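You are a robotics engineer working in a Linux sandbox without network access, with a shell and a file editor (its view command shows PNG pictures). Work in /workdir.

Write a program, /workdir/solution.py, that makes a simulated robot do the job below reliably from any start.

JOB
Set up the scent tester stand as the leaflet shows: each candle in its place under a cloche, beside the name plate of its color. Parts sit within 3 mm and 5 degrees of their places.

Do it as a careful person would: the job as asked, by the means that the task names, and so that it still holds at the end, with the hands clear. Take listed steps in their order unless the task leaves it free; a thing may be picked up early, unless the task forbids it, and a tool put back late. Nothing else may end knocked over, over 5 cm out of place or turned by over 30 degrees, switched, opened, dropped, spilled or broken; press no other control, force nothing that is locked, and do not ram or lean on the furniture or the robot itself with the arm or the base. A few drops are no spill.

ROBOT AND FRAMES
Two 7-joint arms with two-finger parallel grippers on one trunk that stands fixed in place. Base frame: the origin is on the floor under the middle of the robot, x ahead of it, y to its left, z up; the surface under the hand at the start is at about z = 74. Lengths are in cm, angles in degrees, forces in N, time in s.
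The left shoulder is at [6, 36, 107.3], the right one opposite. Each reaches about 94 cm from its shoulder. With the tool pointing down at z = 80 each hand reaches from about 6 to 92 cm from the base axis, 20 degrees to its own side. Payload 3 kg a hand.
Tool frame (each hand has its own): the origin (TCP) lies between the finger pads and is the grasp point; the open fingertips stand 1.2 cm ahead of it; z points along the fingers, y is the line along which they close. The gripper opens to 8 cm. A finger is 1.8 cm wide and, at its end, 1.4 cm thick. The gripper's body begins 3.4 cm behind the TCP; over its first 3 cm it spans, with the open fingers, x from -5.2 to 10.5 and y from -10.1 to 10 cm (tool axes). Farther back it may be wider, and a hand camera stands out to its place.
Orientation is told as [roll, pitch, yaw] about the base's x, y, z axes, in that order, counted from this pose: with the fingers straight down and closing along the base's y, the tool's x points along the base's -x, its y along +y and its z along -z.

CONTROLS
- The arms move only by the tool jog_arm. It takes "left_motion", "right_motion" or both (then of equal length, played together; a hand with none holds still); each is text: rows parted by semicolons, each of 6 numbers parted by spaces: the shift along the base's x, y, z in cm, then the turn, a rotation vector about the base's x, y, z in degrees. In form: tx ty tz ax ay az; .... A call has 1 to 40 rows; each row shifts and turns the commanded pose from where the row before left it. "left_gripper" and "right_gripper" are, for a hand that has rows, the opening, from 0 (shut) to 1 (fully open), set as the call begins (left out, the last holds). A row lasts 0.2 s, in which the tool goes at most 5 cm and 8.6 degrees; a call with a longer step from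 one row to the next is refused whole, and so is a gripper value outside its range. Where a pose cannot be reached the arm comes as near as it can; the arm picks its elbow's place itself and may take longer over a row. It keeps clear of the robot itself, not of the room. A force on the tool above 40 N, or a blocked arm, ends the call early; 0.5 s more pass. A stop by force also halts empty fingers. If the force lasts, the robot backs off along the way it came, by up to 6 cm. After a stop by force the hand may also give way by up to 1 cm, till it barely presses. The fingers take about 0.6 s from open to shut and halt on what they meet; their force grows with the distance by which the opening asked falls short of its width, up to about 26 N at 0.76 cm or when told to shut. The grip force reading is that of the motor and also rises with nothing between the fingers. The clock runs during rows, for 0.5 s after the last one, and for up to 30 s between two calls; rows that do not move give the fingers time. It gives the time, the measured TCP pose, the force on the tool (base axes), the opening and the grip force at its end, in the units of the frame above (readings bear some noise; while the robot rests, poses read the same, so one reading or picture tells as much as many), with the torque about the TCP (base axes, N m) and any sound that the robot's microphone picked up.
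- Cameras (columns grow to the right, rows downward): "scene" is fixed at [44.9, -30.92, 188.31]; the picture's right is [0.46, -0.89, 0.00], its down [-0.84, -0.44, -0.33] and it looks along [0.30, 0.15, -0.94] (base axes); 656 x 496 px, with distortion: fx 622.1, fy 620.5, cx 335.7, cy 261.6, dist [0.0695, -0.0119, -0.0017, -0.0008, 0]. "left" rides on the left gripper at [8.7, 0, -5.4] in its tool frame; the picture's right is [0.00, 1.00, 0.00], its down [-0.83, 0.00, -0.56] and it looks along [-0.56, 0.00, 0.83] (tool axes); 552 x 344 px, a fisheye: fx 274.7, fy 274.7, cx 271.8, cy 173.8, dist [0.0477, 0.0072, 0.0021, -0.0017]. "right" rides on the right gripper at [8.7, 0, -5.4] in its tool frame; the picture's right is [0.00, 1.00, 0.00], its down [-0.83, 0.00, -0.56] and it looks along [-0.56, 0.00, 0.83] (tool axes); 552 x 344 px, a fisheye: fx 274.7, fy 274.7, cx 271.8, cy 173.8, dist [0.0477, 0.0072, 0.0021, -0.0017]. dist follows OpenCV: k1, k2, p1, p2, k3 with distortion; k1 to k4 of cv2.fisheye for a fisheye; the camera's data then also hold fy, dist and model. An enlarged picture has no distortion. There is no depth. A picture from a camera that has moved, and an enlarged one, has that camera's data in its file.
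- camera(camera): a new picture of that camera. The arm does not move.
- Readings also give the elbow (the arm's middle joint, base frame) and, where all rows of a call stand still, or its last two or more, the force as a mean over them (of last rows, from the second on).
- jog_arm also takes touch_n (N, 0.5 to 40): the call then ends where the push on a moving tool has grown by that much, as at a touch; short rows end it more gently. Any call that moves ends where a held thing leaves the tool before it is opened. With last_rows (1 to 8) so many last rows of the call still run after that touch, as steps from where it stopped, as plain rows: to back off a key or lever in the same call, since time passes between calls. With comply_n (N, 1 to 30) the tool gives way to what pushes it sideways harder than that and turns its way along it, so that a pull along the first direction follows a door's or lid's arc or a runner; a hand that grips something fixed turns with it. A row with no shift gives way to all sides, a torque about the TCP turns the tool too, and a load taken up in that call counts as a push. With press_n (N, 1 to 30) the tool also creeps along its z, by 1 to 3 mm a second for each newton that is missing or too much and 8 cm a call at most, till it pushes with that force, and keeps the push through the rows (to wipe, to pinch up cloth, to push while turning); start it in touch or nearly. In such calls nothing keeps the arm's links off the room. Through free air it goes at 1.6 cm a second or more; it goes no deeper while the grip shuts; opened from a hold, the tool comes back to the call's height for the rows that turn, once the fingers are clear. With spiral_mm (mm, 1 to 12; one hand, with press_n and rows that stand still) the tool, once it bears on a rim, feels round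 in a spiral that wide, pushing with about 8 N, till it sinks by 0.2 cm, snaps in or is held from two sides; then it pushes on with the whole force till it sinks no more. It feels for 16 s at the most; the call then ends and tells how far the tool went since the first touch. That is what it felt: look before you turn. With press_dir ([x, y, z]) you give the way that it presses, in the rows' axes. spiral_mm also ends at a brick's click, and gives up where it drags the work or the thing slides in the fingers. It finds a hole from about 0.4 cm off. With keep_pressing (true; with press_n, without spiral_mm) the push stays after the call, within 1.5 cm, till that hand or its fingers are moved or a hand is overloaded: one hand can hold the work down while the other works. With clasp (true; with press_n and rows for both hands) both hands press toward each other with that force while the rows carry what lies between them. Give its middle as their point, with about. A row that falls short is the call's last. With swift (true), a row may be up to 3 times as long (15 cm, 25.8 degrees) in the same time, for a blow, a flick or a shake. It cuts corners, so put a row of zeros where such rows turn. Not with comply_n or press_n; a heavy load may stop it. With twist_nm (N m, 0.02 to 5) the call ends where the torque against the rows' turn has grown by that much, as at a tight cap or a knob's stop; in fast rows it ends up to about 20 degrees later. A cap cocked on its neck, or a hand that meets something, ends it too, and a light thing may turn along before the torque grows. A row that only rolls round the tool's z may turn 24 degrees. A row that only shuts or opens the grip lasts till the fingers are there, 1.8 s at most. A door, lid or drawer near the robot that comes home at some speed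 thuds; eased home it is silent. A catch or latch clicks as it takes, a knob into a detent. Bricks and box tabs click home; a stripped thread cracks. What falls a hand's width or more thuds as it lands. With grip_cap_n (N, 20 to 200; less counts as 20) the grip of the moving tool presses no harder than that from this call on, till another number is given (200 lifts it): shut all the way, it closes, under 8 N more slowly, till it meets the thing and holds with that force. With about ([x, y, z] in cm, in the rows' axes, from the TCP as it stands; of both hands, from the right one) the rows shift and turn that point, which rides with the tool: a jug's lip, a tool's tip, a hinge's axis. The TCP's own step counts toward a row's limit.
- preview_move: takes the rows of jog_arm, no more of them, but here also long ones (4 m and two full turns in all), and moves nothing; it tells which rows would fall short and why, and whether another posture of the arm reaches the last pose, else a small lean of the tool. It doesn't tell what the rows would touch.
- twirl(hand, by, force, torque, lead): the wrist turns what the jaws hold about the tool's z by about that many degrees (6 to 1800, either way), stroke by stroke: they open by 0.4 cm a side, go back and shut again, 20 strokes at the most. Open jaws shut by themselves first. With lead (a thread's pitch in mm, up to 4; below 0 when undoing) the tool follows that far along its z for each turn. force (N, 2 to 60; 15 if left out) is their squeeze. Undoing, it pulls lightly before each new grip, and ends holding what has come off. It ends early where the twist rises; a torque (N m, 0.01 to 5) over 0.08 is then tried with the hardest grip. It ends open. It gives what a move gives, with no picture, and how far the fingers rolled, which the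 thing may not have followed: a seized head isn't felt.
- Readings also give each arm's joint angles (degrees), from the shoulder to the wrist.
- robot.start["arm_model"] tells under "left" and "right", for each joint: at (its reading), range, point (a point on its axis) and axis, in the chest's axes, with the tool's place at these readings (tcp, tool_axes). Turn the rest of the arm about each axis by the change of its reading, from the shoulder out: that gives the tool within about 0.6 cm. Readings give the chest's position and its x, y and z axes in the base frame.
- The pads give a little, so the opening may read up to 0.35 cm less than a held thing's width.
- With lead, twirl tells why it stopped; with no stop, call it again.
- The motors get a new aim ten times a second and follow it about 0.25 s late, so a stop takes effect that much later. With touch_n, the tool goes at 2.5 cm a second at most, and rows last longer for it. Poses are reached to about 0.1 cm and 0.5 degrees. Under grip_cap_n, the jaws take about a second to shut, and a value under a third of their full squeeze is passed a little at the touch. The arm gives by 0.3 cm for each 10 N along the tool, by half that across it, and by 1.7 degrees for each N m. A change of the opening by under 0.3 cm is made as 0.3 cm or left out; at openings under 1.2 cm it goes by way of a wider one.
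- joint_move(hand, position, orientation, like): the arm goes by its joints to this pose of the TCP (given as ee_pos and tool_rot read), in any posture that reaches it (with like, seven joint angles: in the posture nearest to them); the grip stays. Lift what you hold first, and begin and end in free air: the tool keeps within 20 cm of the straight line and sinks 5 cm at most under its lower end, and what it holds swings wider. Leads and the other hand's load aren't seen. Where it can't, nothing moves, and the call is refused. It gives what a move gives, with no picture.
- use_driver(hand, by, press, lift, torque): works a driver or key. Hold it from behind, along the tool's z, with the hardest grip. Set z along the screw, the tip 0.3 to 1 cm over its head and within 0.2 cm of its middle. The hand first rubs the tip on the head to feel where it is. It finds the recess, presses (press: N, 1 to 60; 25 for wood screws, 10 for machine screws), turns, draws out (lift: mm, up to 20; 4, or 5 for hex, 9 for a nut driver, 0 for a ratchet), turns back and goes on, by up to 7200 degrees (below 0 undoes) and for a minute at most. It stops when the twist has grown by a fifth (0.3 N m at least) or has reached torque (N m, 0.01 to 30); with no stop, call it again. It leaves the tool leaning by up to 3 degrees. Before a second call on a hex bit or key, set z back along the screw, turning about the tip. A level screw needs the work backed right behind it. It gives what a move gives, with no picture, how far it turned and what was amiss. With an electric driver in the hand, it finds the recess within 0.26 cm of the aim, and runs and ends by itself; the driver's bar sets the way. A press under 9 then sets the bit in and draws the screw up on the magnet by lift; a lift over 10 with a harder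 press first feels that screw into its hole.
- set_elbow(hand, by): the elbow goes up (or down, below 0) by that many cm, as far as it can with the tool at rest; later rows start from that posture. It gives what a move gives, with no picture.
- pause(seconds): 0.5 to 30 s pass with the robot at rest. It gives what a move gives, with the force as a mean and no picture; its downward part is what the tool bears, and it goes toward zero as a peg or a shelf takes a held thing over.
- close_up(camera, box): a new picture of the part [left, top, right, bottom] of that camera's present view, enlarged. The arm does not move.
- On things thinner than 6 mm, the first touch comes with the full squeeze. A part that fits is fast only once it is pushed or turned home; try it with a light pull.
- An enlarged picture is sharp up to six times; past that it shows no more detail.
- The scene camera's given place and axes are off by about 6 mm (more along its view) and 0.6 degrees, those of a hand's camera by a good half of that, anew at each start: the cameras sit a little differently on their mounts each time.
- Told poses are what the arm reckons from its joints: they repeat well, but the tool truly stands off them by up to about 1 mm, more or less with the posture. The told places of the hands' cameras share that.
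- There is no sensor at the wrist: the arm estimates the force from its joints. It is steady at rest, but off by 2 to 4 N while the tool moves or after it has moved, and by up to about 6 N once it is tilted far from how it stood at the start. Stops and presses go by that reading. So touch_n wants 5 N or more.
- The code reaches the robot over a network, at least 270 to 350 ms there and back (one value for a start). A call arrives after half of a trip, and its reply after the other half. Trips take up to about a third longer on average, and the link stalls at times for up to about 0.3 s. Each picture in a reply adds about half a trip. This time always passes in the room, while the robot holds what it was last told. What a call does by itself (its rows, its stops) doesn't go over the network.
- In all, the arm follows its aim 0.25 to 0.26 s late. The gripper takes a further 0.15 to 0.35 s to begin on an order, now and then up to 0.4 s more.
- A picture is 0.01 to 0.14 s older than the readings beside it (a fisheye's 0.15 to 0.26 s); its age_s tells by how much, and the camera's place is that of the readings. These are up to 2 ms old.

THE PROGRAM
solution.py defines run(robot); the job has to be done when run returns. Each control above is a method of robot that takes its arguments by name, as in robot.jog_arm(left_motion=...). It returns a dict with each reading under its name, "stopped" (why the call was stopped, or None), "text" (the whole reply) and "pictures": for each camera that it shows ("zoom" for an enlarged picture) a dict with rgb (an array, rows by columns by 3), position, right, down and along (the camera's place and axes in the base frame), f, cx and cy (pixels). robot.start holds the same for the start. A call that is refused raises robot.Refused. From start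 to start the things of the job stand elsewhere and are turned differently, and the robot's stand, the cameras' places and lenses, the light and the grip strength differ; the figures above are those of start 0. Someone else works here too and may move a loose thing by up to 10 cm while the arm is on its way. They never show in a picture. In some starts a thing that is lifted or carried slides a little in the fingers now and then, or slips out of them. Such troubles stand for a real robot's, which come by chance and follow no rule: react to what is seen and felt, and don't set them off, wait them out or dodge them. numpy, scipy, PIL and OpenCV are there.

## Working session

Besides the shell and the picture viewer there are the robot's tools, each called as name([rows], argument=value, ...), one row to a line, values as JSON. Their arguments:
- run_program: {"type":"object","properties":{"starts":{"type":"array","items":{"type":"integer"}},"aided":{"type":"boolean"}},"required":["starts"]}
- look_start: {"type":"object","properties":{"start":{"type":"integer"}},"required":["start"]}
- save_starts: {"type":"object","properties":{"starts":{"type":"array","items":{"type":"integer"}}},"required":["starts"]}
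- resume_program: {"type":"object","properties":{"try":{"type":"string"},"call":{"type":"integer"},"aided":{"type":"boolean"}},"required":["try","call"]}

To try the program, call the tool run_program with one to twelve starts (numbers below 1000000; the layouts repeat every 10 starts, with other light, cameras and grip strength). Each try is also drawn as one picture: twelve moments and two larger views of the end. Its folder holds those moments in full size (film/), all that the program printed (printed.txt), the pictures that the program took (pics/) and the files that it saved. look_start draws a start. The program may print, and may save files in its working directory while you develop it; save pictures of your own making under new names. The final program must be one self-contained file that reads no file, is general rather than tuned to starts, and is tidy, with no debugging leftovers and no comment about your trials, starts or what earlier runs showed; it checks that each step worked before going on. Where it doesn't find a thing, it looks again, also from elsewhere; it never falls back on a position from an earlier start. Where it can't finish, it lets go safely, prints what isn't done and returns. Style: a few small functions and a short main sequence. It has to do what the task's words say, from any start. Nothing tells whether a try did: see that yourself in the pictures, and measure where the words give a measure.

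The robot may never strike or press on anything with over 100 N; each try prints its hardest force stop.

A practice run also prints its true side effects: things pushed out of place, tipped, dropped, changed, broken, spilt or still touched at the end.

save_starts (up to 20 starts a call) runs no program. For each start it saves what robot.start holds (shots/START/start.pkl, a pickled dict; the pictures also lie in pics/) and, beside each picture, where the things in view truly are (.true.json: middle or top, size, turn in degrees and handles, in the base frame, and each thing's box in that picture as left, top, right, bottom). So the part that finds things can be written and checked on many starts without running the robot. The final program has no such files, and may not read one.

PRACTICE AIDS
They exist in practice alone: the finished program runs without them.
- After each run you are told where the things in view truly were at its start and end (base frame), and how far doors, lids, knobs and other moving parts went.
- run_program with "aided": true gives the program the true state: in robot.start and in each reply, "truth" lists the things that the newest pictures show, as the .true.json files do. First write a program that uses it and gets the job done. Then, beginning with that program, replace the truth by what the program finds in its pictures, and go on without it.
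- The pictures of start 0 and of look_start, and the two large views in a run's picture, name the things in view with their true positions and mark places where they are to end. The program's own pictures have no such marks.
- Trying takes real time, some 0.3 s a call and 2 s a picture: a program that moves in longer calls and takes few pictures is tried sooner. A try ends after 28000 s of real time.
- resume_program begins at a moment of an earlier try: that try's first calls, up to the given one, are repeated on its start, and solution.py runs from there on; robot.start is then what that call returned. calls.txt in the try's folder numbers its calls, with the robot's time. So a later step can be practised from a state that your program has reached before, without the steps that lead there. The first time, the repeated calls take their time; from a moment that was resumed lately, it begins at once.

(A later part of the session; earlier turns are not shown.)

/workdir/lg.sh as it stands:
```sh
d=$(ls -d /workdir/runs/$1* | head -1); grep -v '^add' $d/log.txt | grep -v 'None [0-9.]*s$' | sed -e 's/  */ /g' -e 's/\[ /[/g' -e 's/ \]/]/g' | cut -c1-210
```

```bash
cd /workdir; sh lg.sh 031 | grep -v 'jog' | cut -c1-175 | head -130
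```

```text
=== step 7 install header call 171 t=458 cpu=0
plan header ->[75.25 -14.27 89.39] right cost 1.30 (180.0, 0.6, 0.0, 0.0, 2.4, 0.0, 0.0) tool0 [57.13 -14.02 79.08 0.05 -0.01 89.32] tool1 [75.25 -14.27 92.99 0. 0. 89.34] 0.0
 #174 f0 refit header at [57.11 -13.55 75.5 -0.13 0.04 -90.77] moved [-0.02 0.48 -0.09] sh 0.74 dT=[0.01 -0.25 -0.1] dyaw=0.2 tilt=0
 err True [-0.02 0.48 0.01 0.03 0.08 -0.09]
 #179 f1 measure header at [57.15 -13.61 81.51 -0.27 -0.08 -90.87] moved [0.06 -0.02 0.04 -0.08 -0.03 -0.17] sh 0.76 gap 0.6 dT=[0.06 -0.2 -0.09] dyaw=0.1 tilt=0
 #183 f2 measure header at [75.28 -14.01 95.2 0.12 0.17 -90.9] moved [-0. 0.2 0.18 0.04 -0.09 -0.04] sh 0.68 0.68 0.58 0.66 gap 0.6 dT=[0.08 -0.01 0.1] dyaw=0.1 tilt=0
 err False [-0.04 0.21 2.19 0.16 -0.12 -0.45]
 #186 f3 measure header at [75.29 -14.22 93.05 0.21 0.34 -90.31] moved [-0.01 -0. 0.06 0.18 0. 0.09] sh 0.68 0.68 0.66 0.68 gap 0.6 dT=[0.08 -0.03 0.15] dyaw=-0.3 tilt=0
 err True [-0.06 0.02 0.05 0.34 -0.21 0.27]
 #190 f4 measure header at [75.42 -14.24 89.43 0.4 -0.17 -90.7] moved [0.02 -0.01 -0.12 -0.31 -0.18 0.01] sh 0.70 0.66 0.71 0.65 gap 0.6 dT=[0. -0.03 0.03] dyaw=0.3 tilt=0
 err True [0.07 -0.02 0.04 -0.17 -0.4 -0.13]
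 #194 f5 measure header at [75.48 -14.24 89.43 2. -0.1 -90.75] moved [0.13 -0.03 0.04 -0.12 -2. -0.18] sh 0.81 0.68 0.68 0.67 gap 2.01 dT=[0.1 -0.04 0.02] dyaw=0.2 tilt=0
 err True [0.13 -0.01 0.05 -0.12 -2. -0.1]
=== step 8 install green plate call 194 t=520 cpu=3
plan green plate ->[63.82 -16.9 78.8] left cost 2.18 (90.0, 4.4, 0.0, 0.0, 2.4, 0.0, 0.0) tool0 [84.29 5.3 78.29 -0.11 -17.95 -0.77] tool1 [63.78 -16.9 82.62 0.05 -18.56 -0.62
 #197 f6 refit green plate at [84.29 5.44 74.47 -0.07 -0.1 -90.18] moved [0.01 0.16 0.61] sh 0.61 dT=[-0.21 -0.05 -0.13] dyaw=-0.2 tilt=0
 err True [0.01 0.16 -0. 0.01 0.01 0.61]
 #201 STOP stopped in row 9 (left hand): the held thing left the tool; the commanded pose is now the [84.36, 5.45, 83.43] [1.3, 0.7, -2.5]
Trying again: the green plate is not in the fingers.
plan green plate ->[63.82 -16.9 78.8] left cost 2.83 (90.0, 4.4, 0.0, 0.0, 2.4, 0.0, 0.0) tool0 [85.07 5.4 78.32 -0. -24.94 -0.44] tool1 [63.78 -16.9 82.67 0.05 -25.56 -0.62] 
 #216 f9 refit green plate at [85.17 5.38 74.46 -0.06 -0.04 -89.97] moved [0.1 -0.01 0.47] sh 0.61 dT=[0.47 -0.02 -0.14] dyaw=0.0 tilt=8
 err True [0.1 -0.01 0. -0.03 0.01 0.47]
 #221 f10 measure green plate at [84.77 5.42 80.66 -0.48 -0.04 -89.92] moved [-0.46 0.01 0.24 0.14 0.18 0.16] sh 0.67 gap 4.35 dT=[0.09 0.02 0.06] dyaw=0.1 tilt=8
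 #226 f11 measure green plate at [63.7 -16.92 82.05 -2.95 -0.02 -91.41] moved [-0.15 -0.05 -0.08 -0.28 3.67 -0.86] sh 0.74 0.53 0.74 gap 4.35 dT=[0. -0.02 0.05] dyaw=-0.4 tilt
 err False [-0.16 -0.01 1.9 0.02 3.38 -0.82]
 #229 f12 measure green plate at [63.9 -16.92 79.62 -0.15 0.16 -91.1] moved [-0. 0.01 -0.5 0.07 0.3 -0.24] sh 0.71 0.58 0.73 gap 4.35 dT=[0.01 -0.02 -0.58] dyaw=-1.1 tilt=4
 err False [0. -0.02 -0.54 0.1 0.45 -0.54]
 #232 f13 measure green plate at [63.86 -16.85 80.7 -1.52 -0.11 -90.33] moved [-0.02 0.02 0.57 -0.09 1.97 -0.13] sh 0.79 0.54 0.74 gap 4.35 dT=[0.12 -0.05 0.] dyaw=-1.3 tilt=3
 err False [-0.03 0.08 0.55 -0.15 1.79 0.2]
 #235 f14 measure green plate at [63.84 -17. 80.15 -0.25 0.29 -90.7] moved [-0.01 -0.07 -0.05 0.11 0.62 0.18] sh 0.73 0.58 0.72 gap 4.35 dT=[0.05 -0.01 0.05] dyaw=-0.7 tilt=1
 err True [-0.07 -0.13 0.02 0.25 0.5 -0.14]
 #239 f15 measure green plate at [63.94 -16.85 78.88 0.66 -0.24 -91.14] moved [-0.03 0.02 0.06 -0.03 -0.4 -0.33] sh 0.74 0.60 0.67 gap 4.35 dT=[0.11 -0.05 -0.02] dyaw=-1.1 til
 err True [-0. 0.01 0.03 -0.25 -0.4 -0.62]
 #243 f16 measure green plate at [63.88 -16.84 78.9 0.2 -0.15 -90.8] moved [-0.06 0.02 0.05 -0.15 0.06 -0.28] sh 0.70 0.63 0.74 gap 5.16 dT=[0.07 -0.04 -0.] dyaw=-0.8 tilt=1
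 err True [0. 0. 0.06 -0.18 0.09 -0.25]
=== step 9 install purple plate call 243 t=639 cpu=7
plan purple plate ->[63.93 -11.25 78.84] left cost 1.23 (0.0, 0.3, 0.0, 0.0, 2.5, 0.0, 0.0) tool0 [79.48 5.66 78.13 0.52 0.04 -89.81] tool1 [63.91 -11.25 82.54 0.29 0.04 -90.5
 #246 f17 refit purple plate at [79.25 5.43 74.44 0.44 0.04 -89.86] moved [-0.26 -0.23 -0.06] sh 0.68 dT=[-0.06 -0.07 -0.16] dyaw=0.1 tilt=0
 err True [-0.26 -0.23 0. -0. 0.08 -0.06]
 #251 f18 measure purple plate at [79.2 5.24 80.45 0.51 0.02 -90.11] moved [-0.08 -0.18 -0.05 0.02 -0.01 0.09] sh 0.71 gap 0.24 dT=[-0.02 -0.26 -0.15] dyaw=-0.1 tilt=1
 #255 f19 measure purple plate at [63.93 -10.96 82.3 0.15 0.01 -90.54] moved [0. 0.3 0.12 0.19 0.07 -0.03] sh 0.72 0.64 0.77 gap 0.24 dT=[-0.07 0.04 -0.] dyaw=0.5 tilt=0
 err False [0.13 0.27 2.15 -0.01 0.17 0.17]
 #258 f20 measure purple plate at [63.83 -11.18 80.11 0.57 1.05 -90.64] moved [0. 0.02 0.01 0.75 -0.03 -0.1] sh 0.75 0.59 0.74 gap 0.24 dT=[-0.09 -0.02 0.01] dyaw=0.4 tilt=1
 err True [0.02 0.02 -0.02 1.05 -0.3 0.07]
 #260 STOP stopped in row 10 (left hand): the force on the tool changed by as much as was asked; the [63.77, -11.34, 82.54] [1.5, 1.4, -1.3]
 #262 f21 measure purple plate at [63.76 -11.36 78.91 0.55 -0.58 -90.57] moved [0.02 -0.09 -0.02 -0.53 0.03 0.07] sh 0.73 0.59 0.71 gap 0.24 dT=[-0.06 -0.04 0.01] dyaw=0.4 til
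 err True [-0.02 -0.09 0.07 -0.62 -0.31 0.14]
 #266 f22 measure purple plate at [63.76 -11.3 78.88 -0.29 -0.2 -90.] moved [-0.01 -0.03 0.04 -0.25 0.52 0.71] sh 0.74 0.60 0.74 gap 1.95 dT=[-0.03 0.01 -0.02] dyaw=1.0 tilt=0
 err True [-0.03 -0.04 -0.01 -0.25 0.47 0.63]
=== step 10 install pink plate call 266 t=696 cpu=8
plan pink plate ->[70.5 -16.9 83.68] left cost 2.12 (90.0, 4.4, 0.0, 0.0, 2.4, 0.0, 0.0) tool0 [84.88 12.44 78.31 0.08 -18.21 0.38] tool1 [70.5 -16.89 87.5 -0.14 -17.94 -0.69]
 #269 f23 refit pink plate at [84.67 12.1 74.47 0.24 0.09 -89.71] moved [-0.22 -0.35 -0.1] sh 0.65
 err True [-0.22 -0.35 -0.01 0.01 -0.04 -0.1]
 #274 f24 measure pink plate at [84.66 12.03 80.65 0.22 -0.03 -89.71] moved [0.04 -0.03 0.18 -0.13 0.08 -0.04] sh 0.71 gap 4.35
 #278 f25 measure pink plate at [70.48 -16.82 86.93 -0.37 -0.11 -92.03] moved [-0.01 0.06 -0.06 -0.18 -0.01 -1.35] sh 0.72 0.34 0.68 gap 4.35
 err False [-0.09 0.15 2. -0.1 0.27 -1.53]
 #281 f26 measure pink plate at [70.47 -16.99 84.89 -2.52 -1.14 -90.72] moved [-0.09 -0.03 -0.02 -0.91 2.77 0.21] sh 0.66 0.40 0.69 gap 4.35
 err True [-0.12 -0.02 -0.05 -1.17 2.42 -0.32]
 #285 f27 measure pink plate at [70.55 -17.01 83.68 -2.54 0.25 -90.88] moved [-0.03 0.02 -0.04 0.52 2.8 -0.33] sh 0.77 0.44 0.70 gap 4.35
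 err True [-0.04 -0.02 0.03 0.22 2.4 -0.7]
 #289 f28 measure pink plate at [70.59 -17.02 83.64 -0.42 -0.04 -90.74] moved [0. -0.03 -0.01 -0.08 0.28 -0.56] sh 0.81 0.39 0.71 gap 5.16
 err True [0.04 -0.04 0.01 -0.08 0.37 -0.53]
=== step 11 install yellow plate call 289 t=754 cpu=9
plan yellow plate ->[70.57 -11.38 83.63] left cost 5.52 (90.0, 4.4, 0.0, 0.0, 3.45, 3.0, 0.7) tool0 [79.42 12.23 79.22 0.05 -9.98 -0.34] tool1 [70.57 -11.38 88.42 0.04 -9.95 -
 #292 f29 refit yellow plate at [79.45 12.1 74.42 0.01 0.06 -89.92] moved [0.03 -0.13 0.41] sh 0.73 dT=[0.15 -0. -0.18] dyaw=0.1 tilt=0
 err True [0.03 -0.13 -0.02 0.01 -0.03 0.41]
 #297 f30 measure yellow plate at [79.48 12.1 80.55 0.01 0.41 -89.82] moved [0.09 0.01 0.06 0.5 -0.01 -0.21] sh 0.70 gap 4.35 dT=[0.18 -0.01 -0.05] dyaw=0.2 tilt=0
 #301 f31 measure yellow plate at [70.51 -11.37 86.95 0.81 -0.62 -91.12] moved [-0.1 -0.03 0.08 -0.74 -0.59 -0.84] sh 0.70 0.36 0.72 gap 4.35 dT=[0.08 -0.05 -0.05] dyaw=-1.1 t
 err False [-0.07 -0.01 2.02 -0.66 -0.88 -0.8]
 #304 f32 measure yellow plate at [70.55 -11.4 85.01 -0.53 -0.04 -90.75] moved [-0.03 0.03 0.02 -0.08 0.43 -0.15] sh 0.75 0.32 0.72 gap 4.35 dT=[0.07 0. 0.01] dyaw=-0.7 tilt=1
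 err True [-0.03 -0.06 0.07 -0. 0.44 -0.38]
 #308 f33 measure yellow plate at [70.62 -11.36 84.32 1.24 0.51 -90.17] moved [0.11 0.03 -0.06 0.33 -1.38 0.03] sh 0.74 0.37 0.74 gap 4.35 dT=[0.08 0.02 -0.08] dyaw=-1.2 tilt=
 err True [0.03 -0.02 -0.01 0.56 -1.35 0.2]
 #312 f34 measure yellow plate at [70.54 -11.45 83.64 0.06 -0.1 -91.24] moved [-0.05 -0.12 0.02 -0.05 -0.16 -0.86] sh 0.75 0.40 0.76 gap 5.25 dT=[0.04 -0.05 -0.06] dyaw=-0.2 t
 err True [-0. -0.05 0.02 -0.06 -0.03 -0.88]
=== step 12 install green candle call 312 t=805 cpu=11
plan green candle ->[63.71 -22.52 79.24] right cost 2.69 (0.0, 3.8, 0.0, 0.0, 0.8, 0.0, 0.0) tool0 [61.27 12.06 76.02 -0. -10.03 45.06] tool1 [63.7 -22.52 81.38 -0.05 -10.18 2
 #315 f35 refit green candle at [61.28 12.11 73.89 0.04 0.04 -89.9] moved [0.01 0.05 0.04] sh 0.50 dT=[-0.03 -0.09 -0.11] dyaw=0.0 tilt=0
 err True [0.01 0.05 0.01 0.02 -0.02 0.04]
 #320 f36 measure green candle at [61.49 12.2 79.93 -0.38 1.06 44.67] moved [0.24 0.16 0.02 -1.02 0.49 -0.02] sh 0.82 gap 3.72 dT=[0.2 0.12 -0.07] dyaw=0.0 tilt=0
 #325 f37 measure green candle at [63.53 -22.66 82.47 -0.39 -1.32 29.89] moved [-0.22 -0.13 0.17 0.19 -1.14 -0.07] sh 0.76 0.68 0.73 gap 3.72 dT=[0. -0.07 0.07] dyaw=0.0 tilt=
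 err False [-0.2 -0.18 2.2 0.33 -1.18 0.41]
 #328 f38 measure green candle at [63.7 -22.44 80.22 0.6 1.03 29.46] moved [-0.06 0.02 0.01 0.17 1.53 0.04] sh 0.75 0.66 0.74 gap 3.72 dT=[0.03 -0.04 0.12] dyaw=0.0 tilt=0
 err True [-0.04 -0.01 -0.1 0.11 1.34 0.05]
 #332 f39 measure green candle at [63.75 -22.38 79.19 0.32 1.28 29.41] moved [-0.02 0.01 -0.02 -0.32 1.6 0.] sh 0.75 0.67 0.72 gap 3.72 dT=[-0.02 -0.08 0.09] dyaw=0.0 tilt=0
 err True [-0.01 0.03 -0.16 -0.26 1.38 0.02]
 #336 f40 measure green candle at [63.81 -22.26 79.3 -0.31 0.32 -90.62] moved [0.05 0.15 -0.05 0.41 0.42 0.] sh 0.66 0.69 0.78 gap 4.62 dT=[0.02 0.03 0.2] dyaw=0.0 tilt=0
 err True [0.06 0.16 -0.04 0.46 0.45 -0.09]
=== step 13 install purple candle call 336 t=872 cpu=20
plan purple candle ->[63.9 -5.82 79.3] left cost 3.31 (0.0, 3.8, 0.0, 0.0, 0.8, 0.0, 0.0) tool0 [75.11 8.94 75.87 0.04 -0.04 29.63] tool1 [63.9 -5.82 81.3 -0.04 -0.19 -30.52] 
 #339 f41 refit purple candle at [75.16 8.94 73.88 0.03 0.07 -90.32] moved [0.04 0. 0.05] sh 0.49 dT=[0.16 -0.06 -0.12] dyaw=0.0 tilt=0
 err True [0.04 0. 0.01 0.02 -0.01 0.05]
 #344 f42 measure purple candle at [75.26 8.94 79.94 0.16 1.43 30.03] moved [0.05 0. 0.01 -0.76 1.44 0.03] sh 0.83 gap 3.69 dT=[0.19 0.05 -0.06] dyaw=0.0 tilt=0
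 #348 f43 measure purple candle at [63.76 -5.79 82.46 -0.86 -1.65 -30.48] moved [-0.14 0.07 0.1 -1.34 -1.05 -0.01] sh 0.77 0.75 0.80 gap 3.69 dT=[0.04 -0.06 0.06] dyaw=0.0 til
 err False [-0.17 0.02 2.19 -1.5 -0.79 0.05]
 #351 f44 measure purple candle at [63.91 -5.77 80.21 -0.23 0.33 -30.48] moved [0.01 0.03 -0.04 0.06 0.64 0.] sh 0.77 0.76 0.81 gap 3.69 dT=[0.02 0.03 0.01] dyaw=0.0 tilt=1
 err True [-0.03 0.01 -0.02 0.07 0.65 0.08]
 #355 f45 measure purple candle at [63.99 -5.82 79.14 -0.02 -1.06 -31.08] moved [0.04 -0.02 0.01 -0.17 -0.7 -0.] sh 0.76 0.73 0.82 gap 3.69 dT=[0.08 -0.01 0.04] dyaw=0.0 tilt=
 err True [0.05 -0.03 -0.11 -0.41 -0.62 -0.5]
 #359 f46 measure purple candle at [64.01 -5.88 79.09 1.41 -1. -90.63] moved [0.06 -0.09 -0.16 -0.87 -1.13 -0.03] sh 0.68 0.72 0.82 gap 4.59 dT=[0.08 -0.06 -0.01] dyaw=0.0 til
 err True [0.08 -0.07 -0.15 -0.9 -1.1 -0.07]
=== step 14 install pink candle call 359 t=933 cpu=23
plan pink candle ->[70.47 -22.41 84.02] right cost 4.07 (0.0, 3.8, 0.0, 0.0, 0.8, 0.0, 0.0) tool0 [60.66 4.53 76.19 0.02 -24.97 -14.84] tool1 [70.47 -22.41 86.29 -0.05 -25.01 
 #362 f47 refit pink candle at [60.69 4.38 73.93 -0.02 0.03 -89.83] moved [0.03 -0.15 0.] sh 0.55 dT=[-0.01 -0.13 -0.07] dyaw=0.0 tilt=0
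 err True [0.03 -0.15 0. -0. -0. 0.]
 #367 f48 measure pink candle at [60.8 4.31 80.06 0.02 0.49 -15.2] moved [0.13 -0.04 0.1 0.01 0.3 0.06] sh 0.70 gap 3.69 dT=[0.21 -0.1 0.06] dyaw=0.0 tilt=0
 #371 f49 measure pink candle at [70.35 -22.53 86.87 0.14 0.29 29.35] moved [-0.13 -0.12 -0.14 0.02 0.58 0.04] sh 0.74 0.58 0.69 gap 3.69 dT=[0.06 -0.03 0.07] dyaw=0.0 tilt=1
 err False [-0.13 -0.02 1.83 0.09 0.43 -0.25]
 #374 f50 measure pink candle at [70.55 -22.5 85.03 -0.29 -0.27 29.68] moved [0.01 0. 0.01 0.04 -0.39 -0.04] sh 0.75 0.65 0.69 gap 3.69 dT=[0.04 -0. 0.03] dyaw=0.0 tilt=1
 err True [0.05 0.02 -0.04 -0.08 -0.31 -0.]
 #378 f51 measure pink candle at [70.5 -22.5 83.95 0.16 0.03 29.68] moved [0.01 0.01 -0.01 0.08 0.04 0.03] sh 0.75 0.69 0.72 gap 3.69 dT=[0.1 -0. 0.05] dyaw=0.0 tilt=0
 err True [0. 0.02 -0.16 0.19 0.1 -0.08]
 #382 f52 measure pink candle at [70.43 -22.47 83.98 0.25 0.75 -90.23] moved [-0.06 0.05 -0.14 0.82 -0.25 0.01] sh 0.70 0.52 0.78 gap 4.59 dT=[0.03 0.02 0.08] dyaw=0.0 tilt=0
 err True [-0.01 0.09 -0.12 0.88 -0.2 0.15]
=== step 15 install yellow candle call 382 t=994 cpu=29
plan yellow candle ->[70.55 -5.96 84.06] left cost 3.66 (0.0, 3.8, 0.0, 0.0, 0.8, 0.0, 0.0) tool0 [66.69 4.9 76.14 0.05 -24.94 -60.22] tool1 [70.55 -5.95 86.33 -0.09 -25.1 -30
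 #385 f53 refit yellow candle at [66.73 4.74 73.87 0.01 0.09 -90.38] moved [0.04 -0.16 -0.17] sh 0.60 dT=[0.03 -0.16 -0.13] dyaw=0.0 tilt=0
 err True [0.04 -0.16 -0.01 0.01 0.01 -0.17]
 #390 f54 measure yellow candle at [66.67 4.82 79.98 0.56 1.96 -60.17] moved [-0.04 0.03 0.14 1.8 0.39 0.12] sh 0.72 gap 3.69 dT=[0.08 -0.12 0.08] dyaw=0.0 tilt=0
 #394 f55 measure yellow candle at [70.55 -5.96 87.08 -1.43 -2.09 -30.8] moved [-0.03 0.01 0.01 -1.99 -0.85 -0.21] sh 0.71 0.56 0.78 gap 3.69 dT=[0.03 -0.01 0.08] dyaw=0.0 til
 err False [-0.04 -0.04 1.99 -2.22 -0.96 -0.35]
 #397 f56 measure yellow candle at [70.63 -5.92 85.09 0.4 -0. -30.29] moved [0.01 -0. -0.02 0.18 -0.12 0.06] sh 0.72 0.63 0.78 gap 3.69 dT=[0.03 -0.02 0.09] dyaw=0.0 tilt=1
 err True [0.01 0. 0. 0.43 -0.07 0.3]
 #401 f57 measure yellow candle at [70.65 -5.98 83.97 0.31 -0.4 -30.74] moved [0.04 -0.01 -0.01 0.16 -0.1 0.07] sh 0.73 0.69 0.76 gap 3.69 dT=[0.14 -0.08 0.07] dyaw=0.0 tilt=1
 err True [0.02 -0.03 -0.13 0.09 -0.39 -0.19]
 #405 f58 measure yellow candle at [70.56 -6.03 83.94 -0.24 -1.15 -90.51] moved [-0.08 -0.09 -0.17 -1.12 0.37 0.04] sh 0.68 0.57 0.80 gap 4.59 dT=[0.06 -0.11 0.04] dyaw=0.0 ti
 err True [-0.01 -0.08 -0.15 -1.04 0.44 -0.13]
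=== step 16 install cloche call 405 t=1049 cpu=34
plan cloche ->[63.78 -22.46 79.73] right cost 2.65 (0.0, 1.54, 0.0, 0.0, 5.05, 0.0, 0.0) tool0 [71.63 -33.35 80.1 -0.03 0.02 60.51] tool1 [63.74 -22.44 85.98 -0.19 -0.26 14.57
 #408 f59 refit cloche at [71.74 -33.13 73.87 0.04 -0.06 -88.98] moved [0.1 0.22 0.51] sh 0.61 dT=[9.73 0.27 -0.08] dyaw=0.0 tilt=0
```

```bash
cd /workdir && wc -l src/* && cat build.py devlog.py lg.sh
```

```text
  219 src/a_geo.py
  118 src/b_fit.py
   92 src/c_search.py
  149 src/d_arm.py
  175 src/e_bench.py
   93 src/f_plan.py
  262 src/g_job.py
 1108 total
"""build.py [final] | [stop=N] [resume=RUNDIR:STEP]  (STEP = number of steps done)"""
import sys,glob,pickle,base64
a=dict(x.split('=') for x in sys.argv[1:] if '=' in x)
s=''.join(open(f).read() for f in sorted(glob.glob('/workdir/src/*.py')))
if 'final' not in sys.argv:
    s+=open('/workdir/devlog.py').read()+f"_STOP={a.get('stop',999)}\n"
    if 'resume' in a:
        r,k=a['resume'].split(':'); d=glob.glob(f'/workdir/runs/{r}*')[0]; ck=pickle.load(open(d+'/dev.pkl','rb'))['ck'][:int(k)]
        s+=f"_RESUME=_pk.loads(_b64.b64decode({base64.b64encode(pickle.dumps(ck))!r}))\n"; print(d,'call',ck[-1]['n'])
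    else: s+="_RESUME=None\n"
    if 'extra' in a: s+=open(a['extra']).read()
open('/workdir/solution.py','w').write(s); compile(s,'s','exec')


# ======================= DEV ONLY
import pickle as _pk, time as _tm, base64 as _b64, traceback as _tb
np.set_printoptions(precision=2, suppress=True, linewidth=200)
_print = print; _LOG = open('log.txt', 'w', buffering=1)
def print(*a):
    _print(*a, file=_LOG)
    if _D.loud and not str(a[0]).startswith((' ', 'add', 'plan', '===', 'table', 'checkp')): _print(*a)
class _D: loud = True; n = 0; truth = []; ck = []; fits = []; depth = 0; step = 0; bench = None
def _tp(T): return np.r_[T[:3, 3], Rotation.from_matrix(T[:3, :3]).as_euler('xyz', degrees=True)]
class _Robot:
    def __init__(s, r):
        s.r = r; s.start = r.start; s.Refused = r.Refused
        if _RESUME:
            _D.n = _RESUME[-1]['n']; a, b = s.camera(camera='left'), s.camera(camera='right')
            s.start = {**r.start, **b, 'pictures': {**a['pictures'], **b['pictures']}}
    def __getattr__(s, k):
        def f(**a):
            out = getattr(s.r, k)(**a); _D.n += 1
            for p in out.get('pictures', {}).values(): p['call'] = _D.n
            if out.get('truth'): _D.truth = out['truth']
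            if k == 'jog_arm' and _D.verbose:
                h = 'left' if 'left_motion' in a else 'right'
                if a.get('touch_n') or a.get(h + '_gripper') == 0: print(f'    #{_D.n} jog {h[0]}', out[h + '_ee_pos'], 'F', out[h + '_contact_force'], 'gap', out[h + '_finger_gap'], out[h + '_gripper_force'])
            if out.get('stopped'):
                h = 'left' if 'left_motion' in a else 'right'
                print(f'   #{_D.n} STOP', str(out['stopped'])[:90], out[h + '_ee_pos'], out[h + '_contact_force'])
            return out
        return f
def _vs_truth(part):
    things = _D.truth['things'] if isinstance(_D.truth, dict) else _D.truth
    key = {'side': 'stepped', 'header': 'header'}.get(part.kind, part.kind)
    ts = [t for t in things if key in t['name'] and (not part.colour or part.colour in t['name'])]
    if not ts: return ''
    c = apply(part.T, [0, 0, ts[0]['size'][2] / 2]); t = min(ts, key=lambda t: norm(c - t['centre']))
    if norm(c - t['centre']) > 15: return ''
    return f" dT={c - t['centre']} dyaw={0 if part.round else (yaw_of(part.T) - t['yaw'] + 90) % 180 - 90:.1f} tilt={t['tilt']}"
def _lite(p): return (p.kind, p.colour, p.T.copy(), p.shape.solids if p.kind == 'hand' else None)
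_fit = fit
def fit(freedoms, parts, views, others=(), reach=1.0):
    rec = dict(n=_D.n, parts=[_lite(p) for p in parts], others=[_lite(p) for p in others], reach=reach,
               views=[(v.hand, {k: x for k, x in v.lens.items() if k != 'rgb'}, v.T.copy(), [_lite(p) for p in v.screens]) for v in views],
               freedoms=[([('p', parts.index(t)) if t in parts else ('v', views.index(t)) for t in f[0] if t in parts or t in views], *[np.array(x) for x in f[1:]]) for f in freedoms])
    out = _fit(freedoms, parts, views, others, reach)
    rec.update(after=[p.T.copy() for p in parts], vafter=[v.T.copy() for v in views], share=[out[p] for p in parts]); _D.fits.append(rec)
    return out
def _wrap(owner, name, after=None, before=None):
    f = getattr(owner, name) if owner else globals()[name]
    def g(*a, **k):
        c = before(*a, **k) if before else None
        r = f(*a, **k)
        if after: after(r, c, *a, **k)
        return r
    setattr(owner, name, g) if owner else globals().__setitem__(name, g)
def _log_measure(r, T0, b, part, hand, *a, **k):
    print(f'  #{_D.n} f{len(_D.fits) - 1} measure {part.name} at {_tp(part.T)} moved {between(T0, part.T)} sh', ' '.join(f'{v:.2f}' for v in r.values()), f'gap {b.gap(hand)}' + _vs_truth(part))
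def _log_refit(r, T0, b, part, views, *a, **k):
    if len(views) < 3: print(f'  #{_D.n} f{len(_D.fits) - 1} refit {part.name} at {_tp(part.T)} moved {between(T0, part.T)[[0, 1, 5]]} sh {r:.2f}' + _vs_truth(part))
    else: _D.last = getattr(_D, 'last', []) + [round(float(r), 2)]
def _log_add(r, c, b, part, views):
    print(f'add {part.name} {_tp(part.T)} {_D.last} nv={len(views)}' + _vs_truth(part)); _D.last = []
def _log_plan(r, t0, b, part, ways, end, *a, **k):
    start = part.T
    if r: print(f'plan {part.name} ->{end[:3, 3]}', r and f'{r.hand} cost {r.cost:.2f} {tuple(round(float(x), 2) for x in r.hold)} tool0 {bearing(start @ r.start @ r.grip)} tool1 {bearing(end @ r.end @ r.grip)}', f'{_tm.process_time() - t0:.1f}s')
def _log_error(r, c, part, goal, *a):
    if _D.verbose: print(f'      err {r} {between(goal, part.T)}')
_D.verbose = True
_wrap(Bench, 'measure', _log_measure, lambda b, part, *a, **k: part.T.copy())
_wrap(Bench, 'refit', _log_refit, lambda b, part, *a, **k: part.T.copy())
_wrap(Bench, 'add', _log_add)
_wrap(Bench, 'calibrate', lambda r, c, b, *a: print('table', round(b.table, 2), [_tp(m) for m in b.mount.values()]))
_wrap(None, 'plan_move', _log_plan, lambda *a, **k: _tm.process_time())
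_wrap(None, 'near', _log_error)
def _save():
    _pk.dump(dict(ck=_D.ck, fits=_D.fits), open('dev.pkl', 'wb'))
def _state(b): return dict(parts=[_lite(p)[:3] for p in b.parts], stand=[b.parts.index(p) for p in b.stand], mount=dict(b.mount), table=b.table, n=_D.n)
def _top(owner, name):
    f = getattr(owner, name) if owner else globals()[name]
    def g(b, *a, **k):
        if _D.depth: return f(b, *a, **k)
        i = _D.step; _D.step += 1
        if _RESUME and i < len(_RESUME):
            if i == 0:
                s = _RESUME[-1]; b.parts = [Part(kd, T, c) for kd, c, T in s['parts']]; b.stand = [b.parts[0]]; b.mount = s['mount']; b.table = s['table']
            b.stand[:] = [b.parts[j] for j in _RESUME[i]['stand']]; _D.ck.append(_RESUME[i])
            return b.stand[-1]
        if i >= _STOP: raise SystemExit
        _D.depth += 1
        print(f'=== step {i} {name} {a[0].name if a else ""} call {_D.n} t={b.readings["t"]:.0f} cpu={_tm.process_time():.0f}')
        try: r = f(b, *a, **k)
        finally: _D.depth -= 1
        _D.ck.append(_state(b))
        return r
    setattr(owner, name, g) if owner else globals().__setitem__(name, g)
for _o, _n in ((Bench, 'survey'), (None, 'slide_base'), (None, 'put_aside'), (None, 'install')): _top(_o, _n)
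_run = run
def run(robot):
    try: _run(_Robot(robot))
    except SystemExit: pass
    except Exception: print(_tb.format_exc()[-700:])
    finally: _save(); print('checkpoints', [c['n'] for c in _D.ck], f'cpu={_tm.process_time():.0f}')
d=$(ls -d /workdir/runs/$1* | head -1); grep -v '^add' $d/log.txt | grep -v 'None [0-9.]*s$' | sed -e 's/  */ /g' -e 's/\[ /[/g' -e 's/ \]/]/g' | cut -c1-210
```

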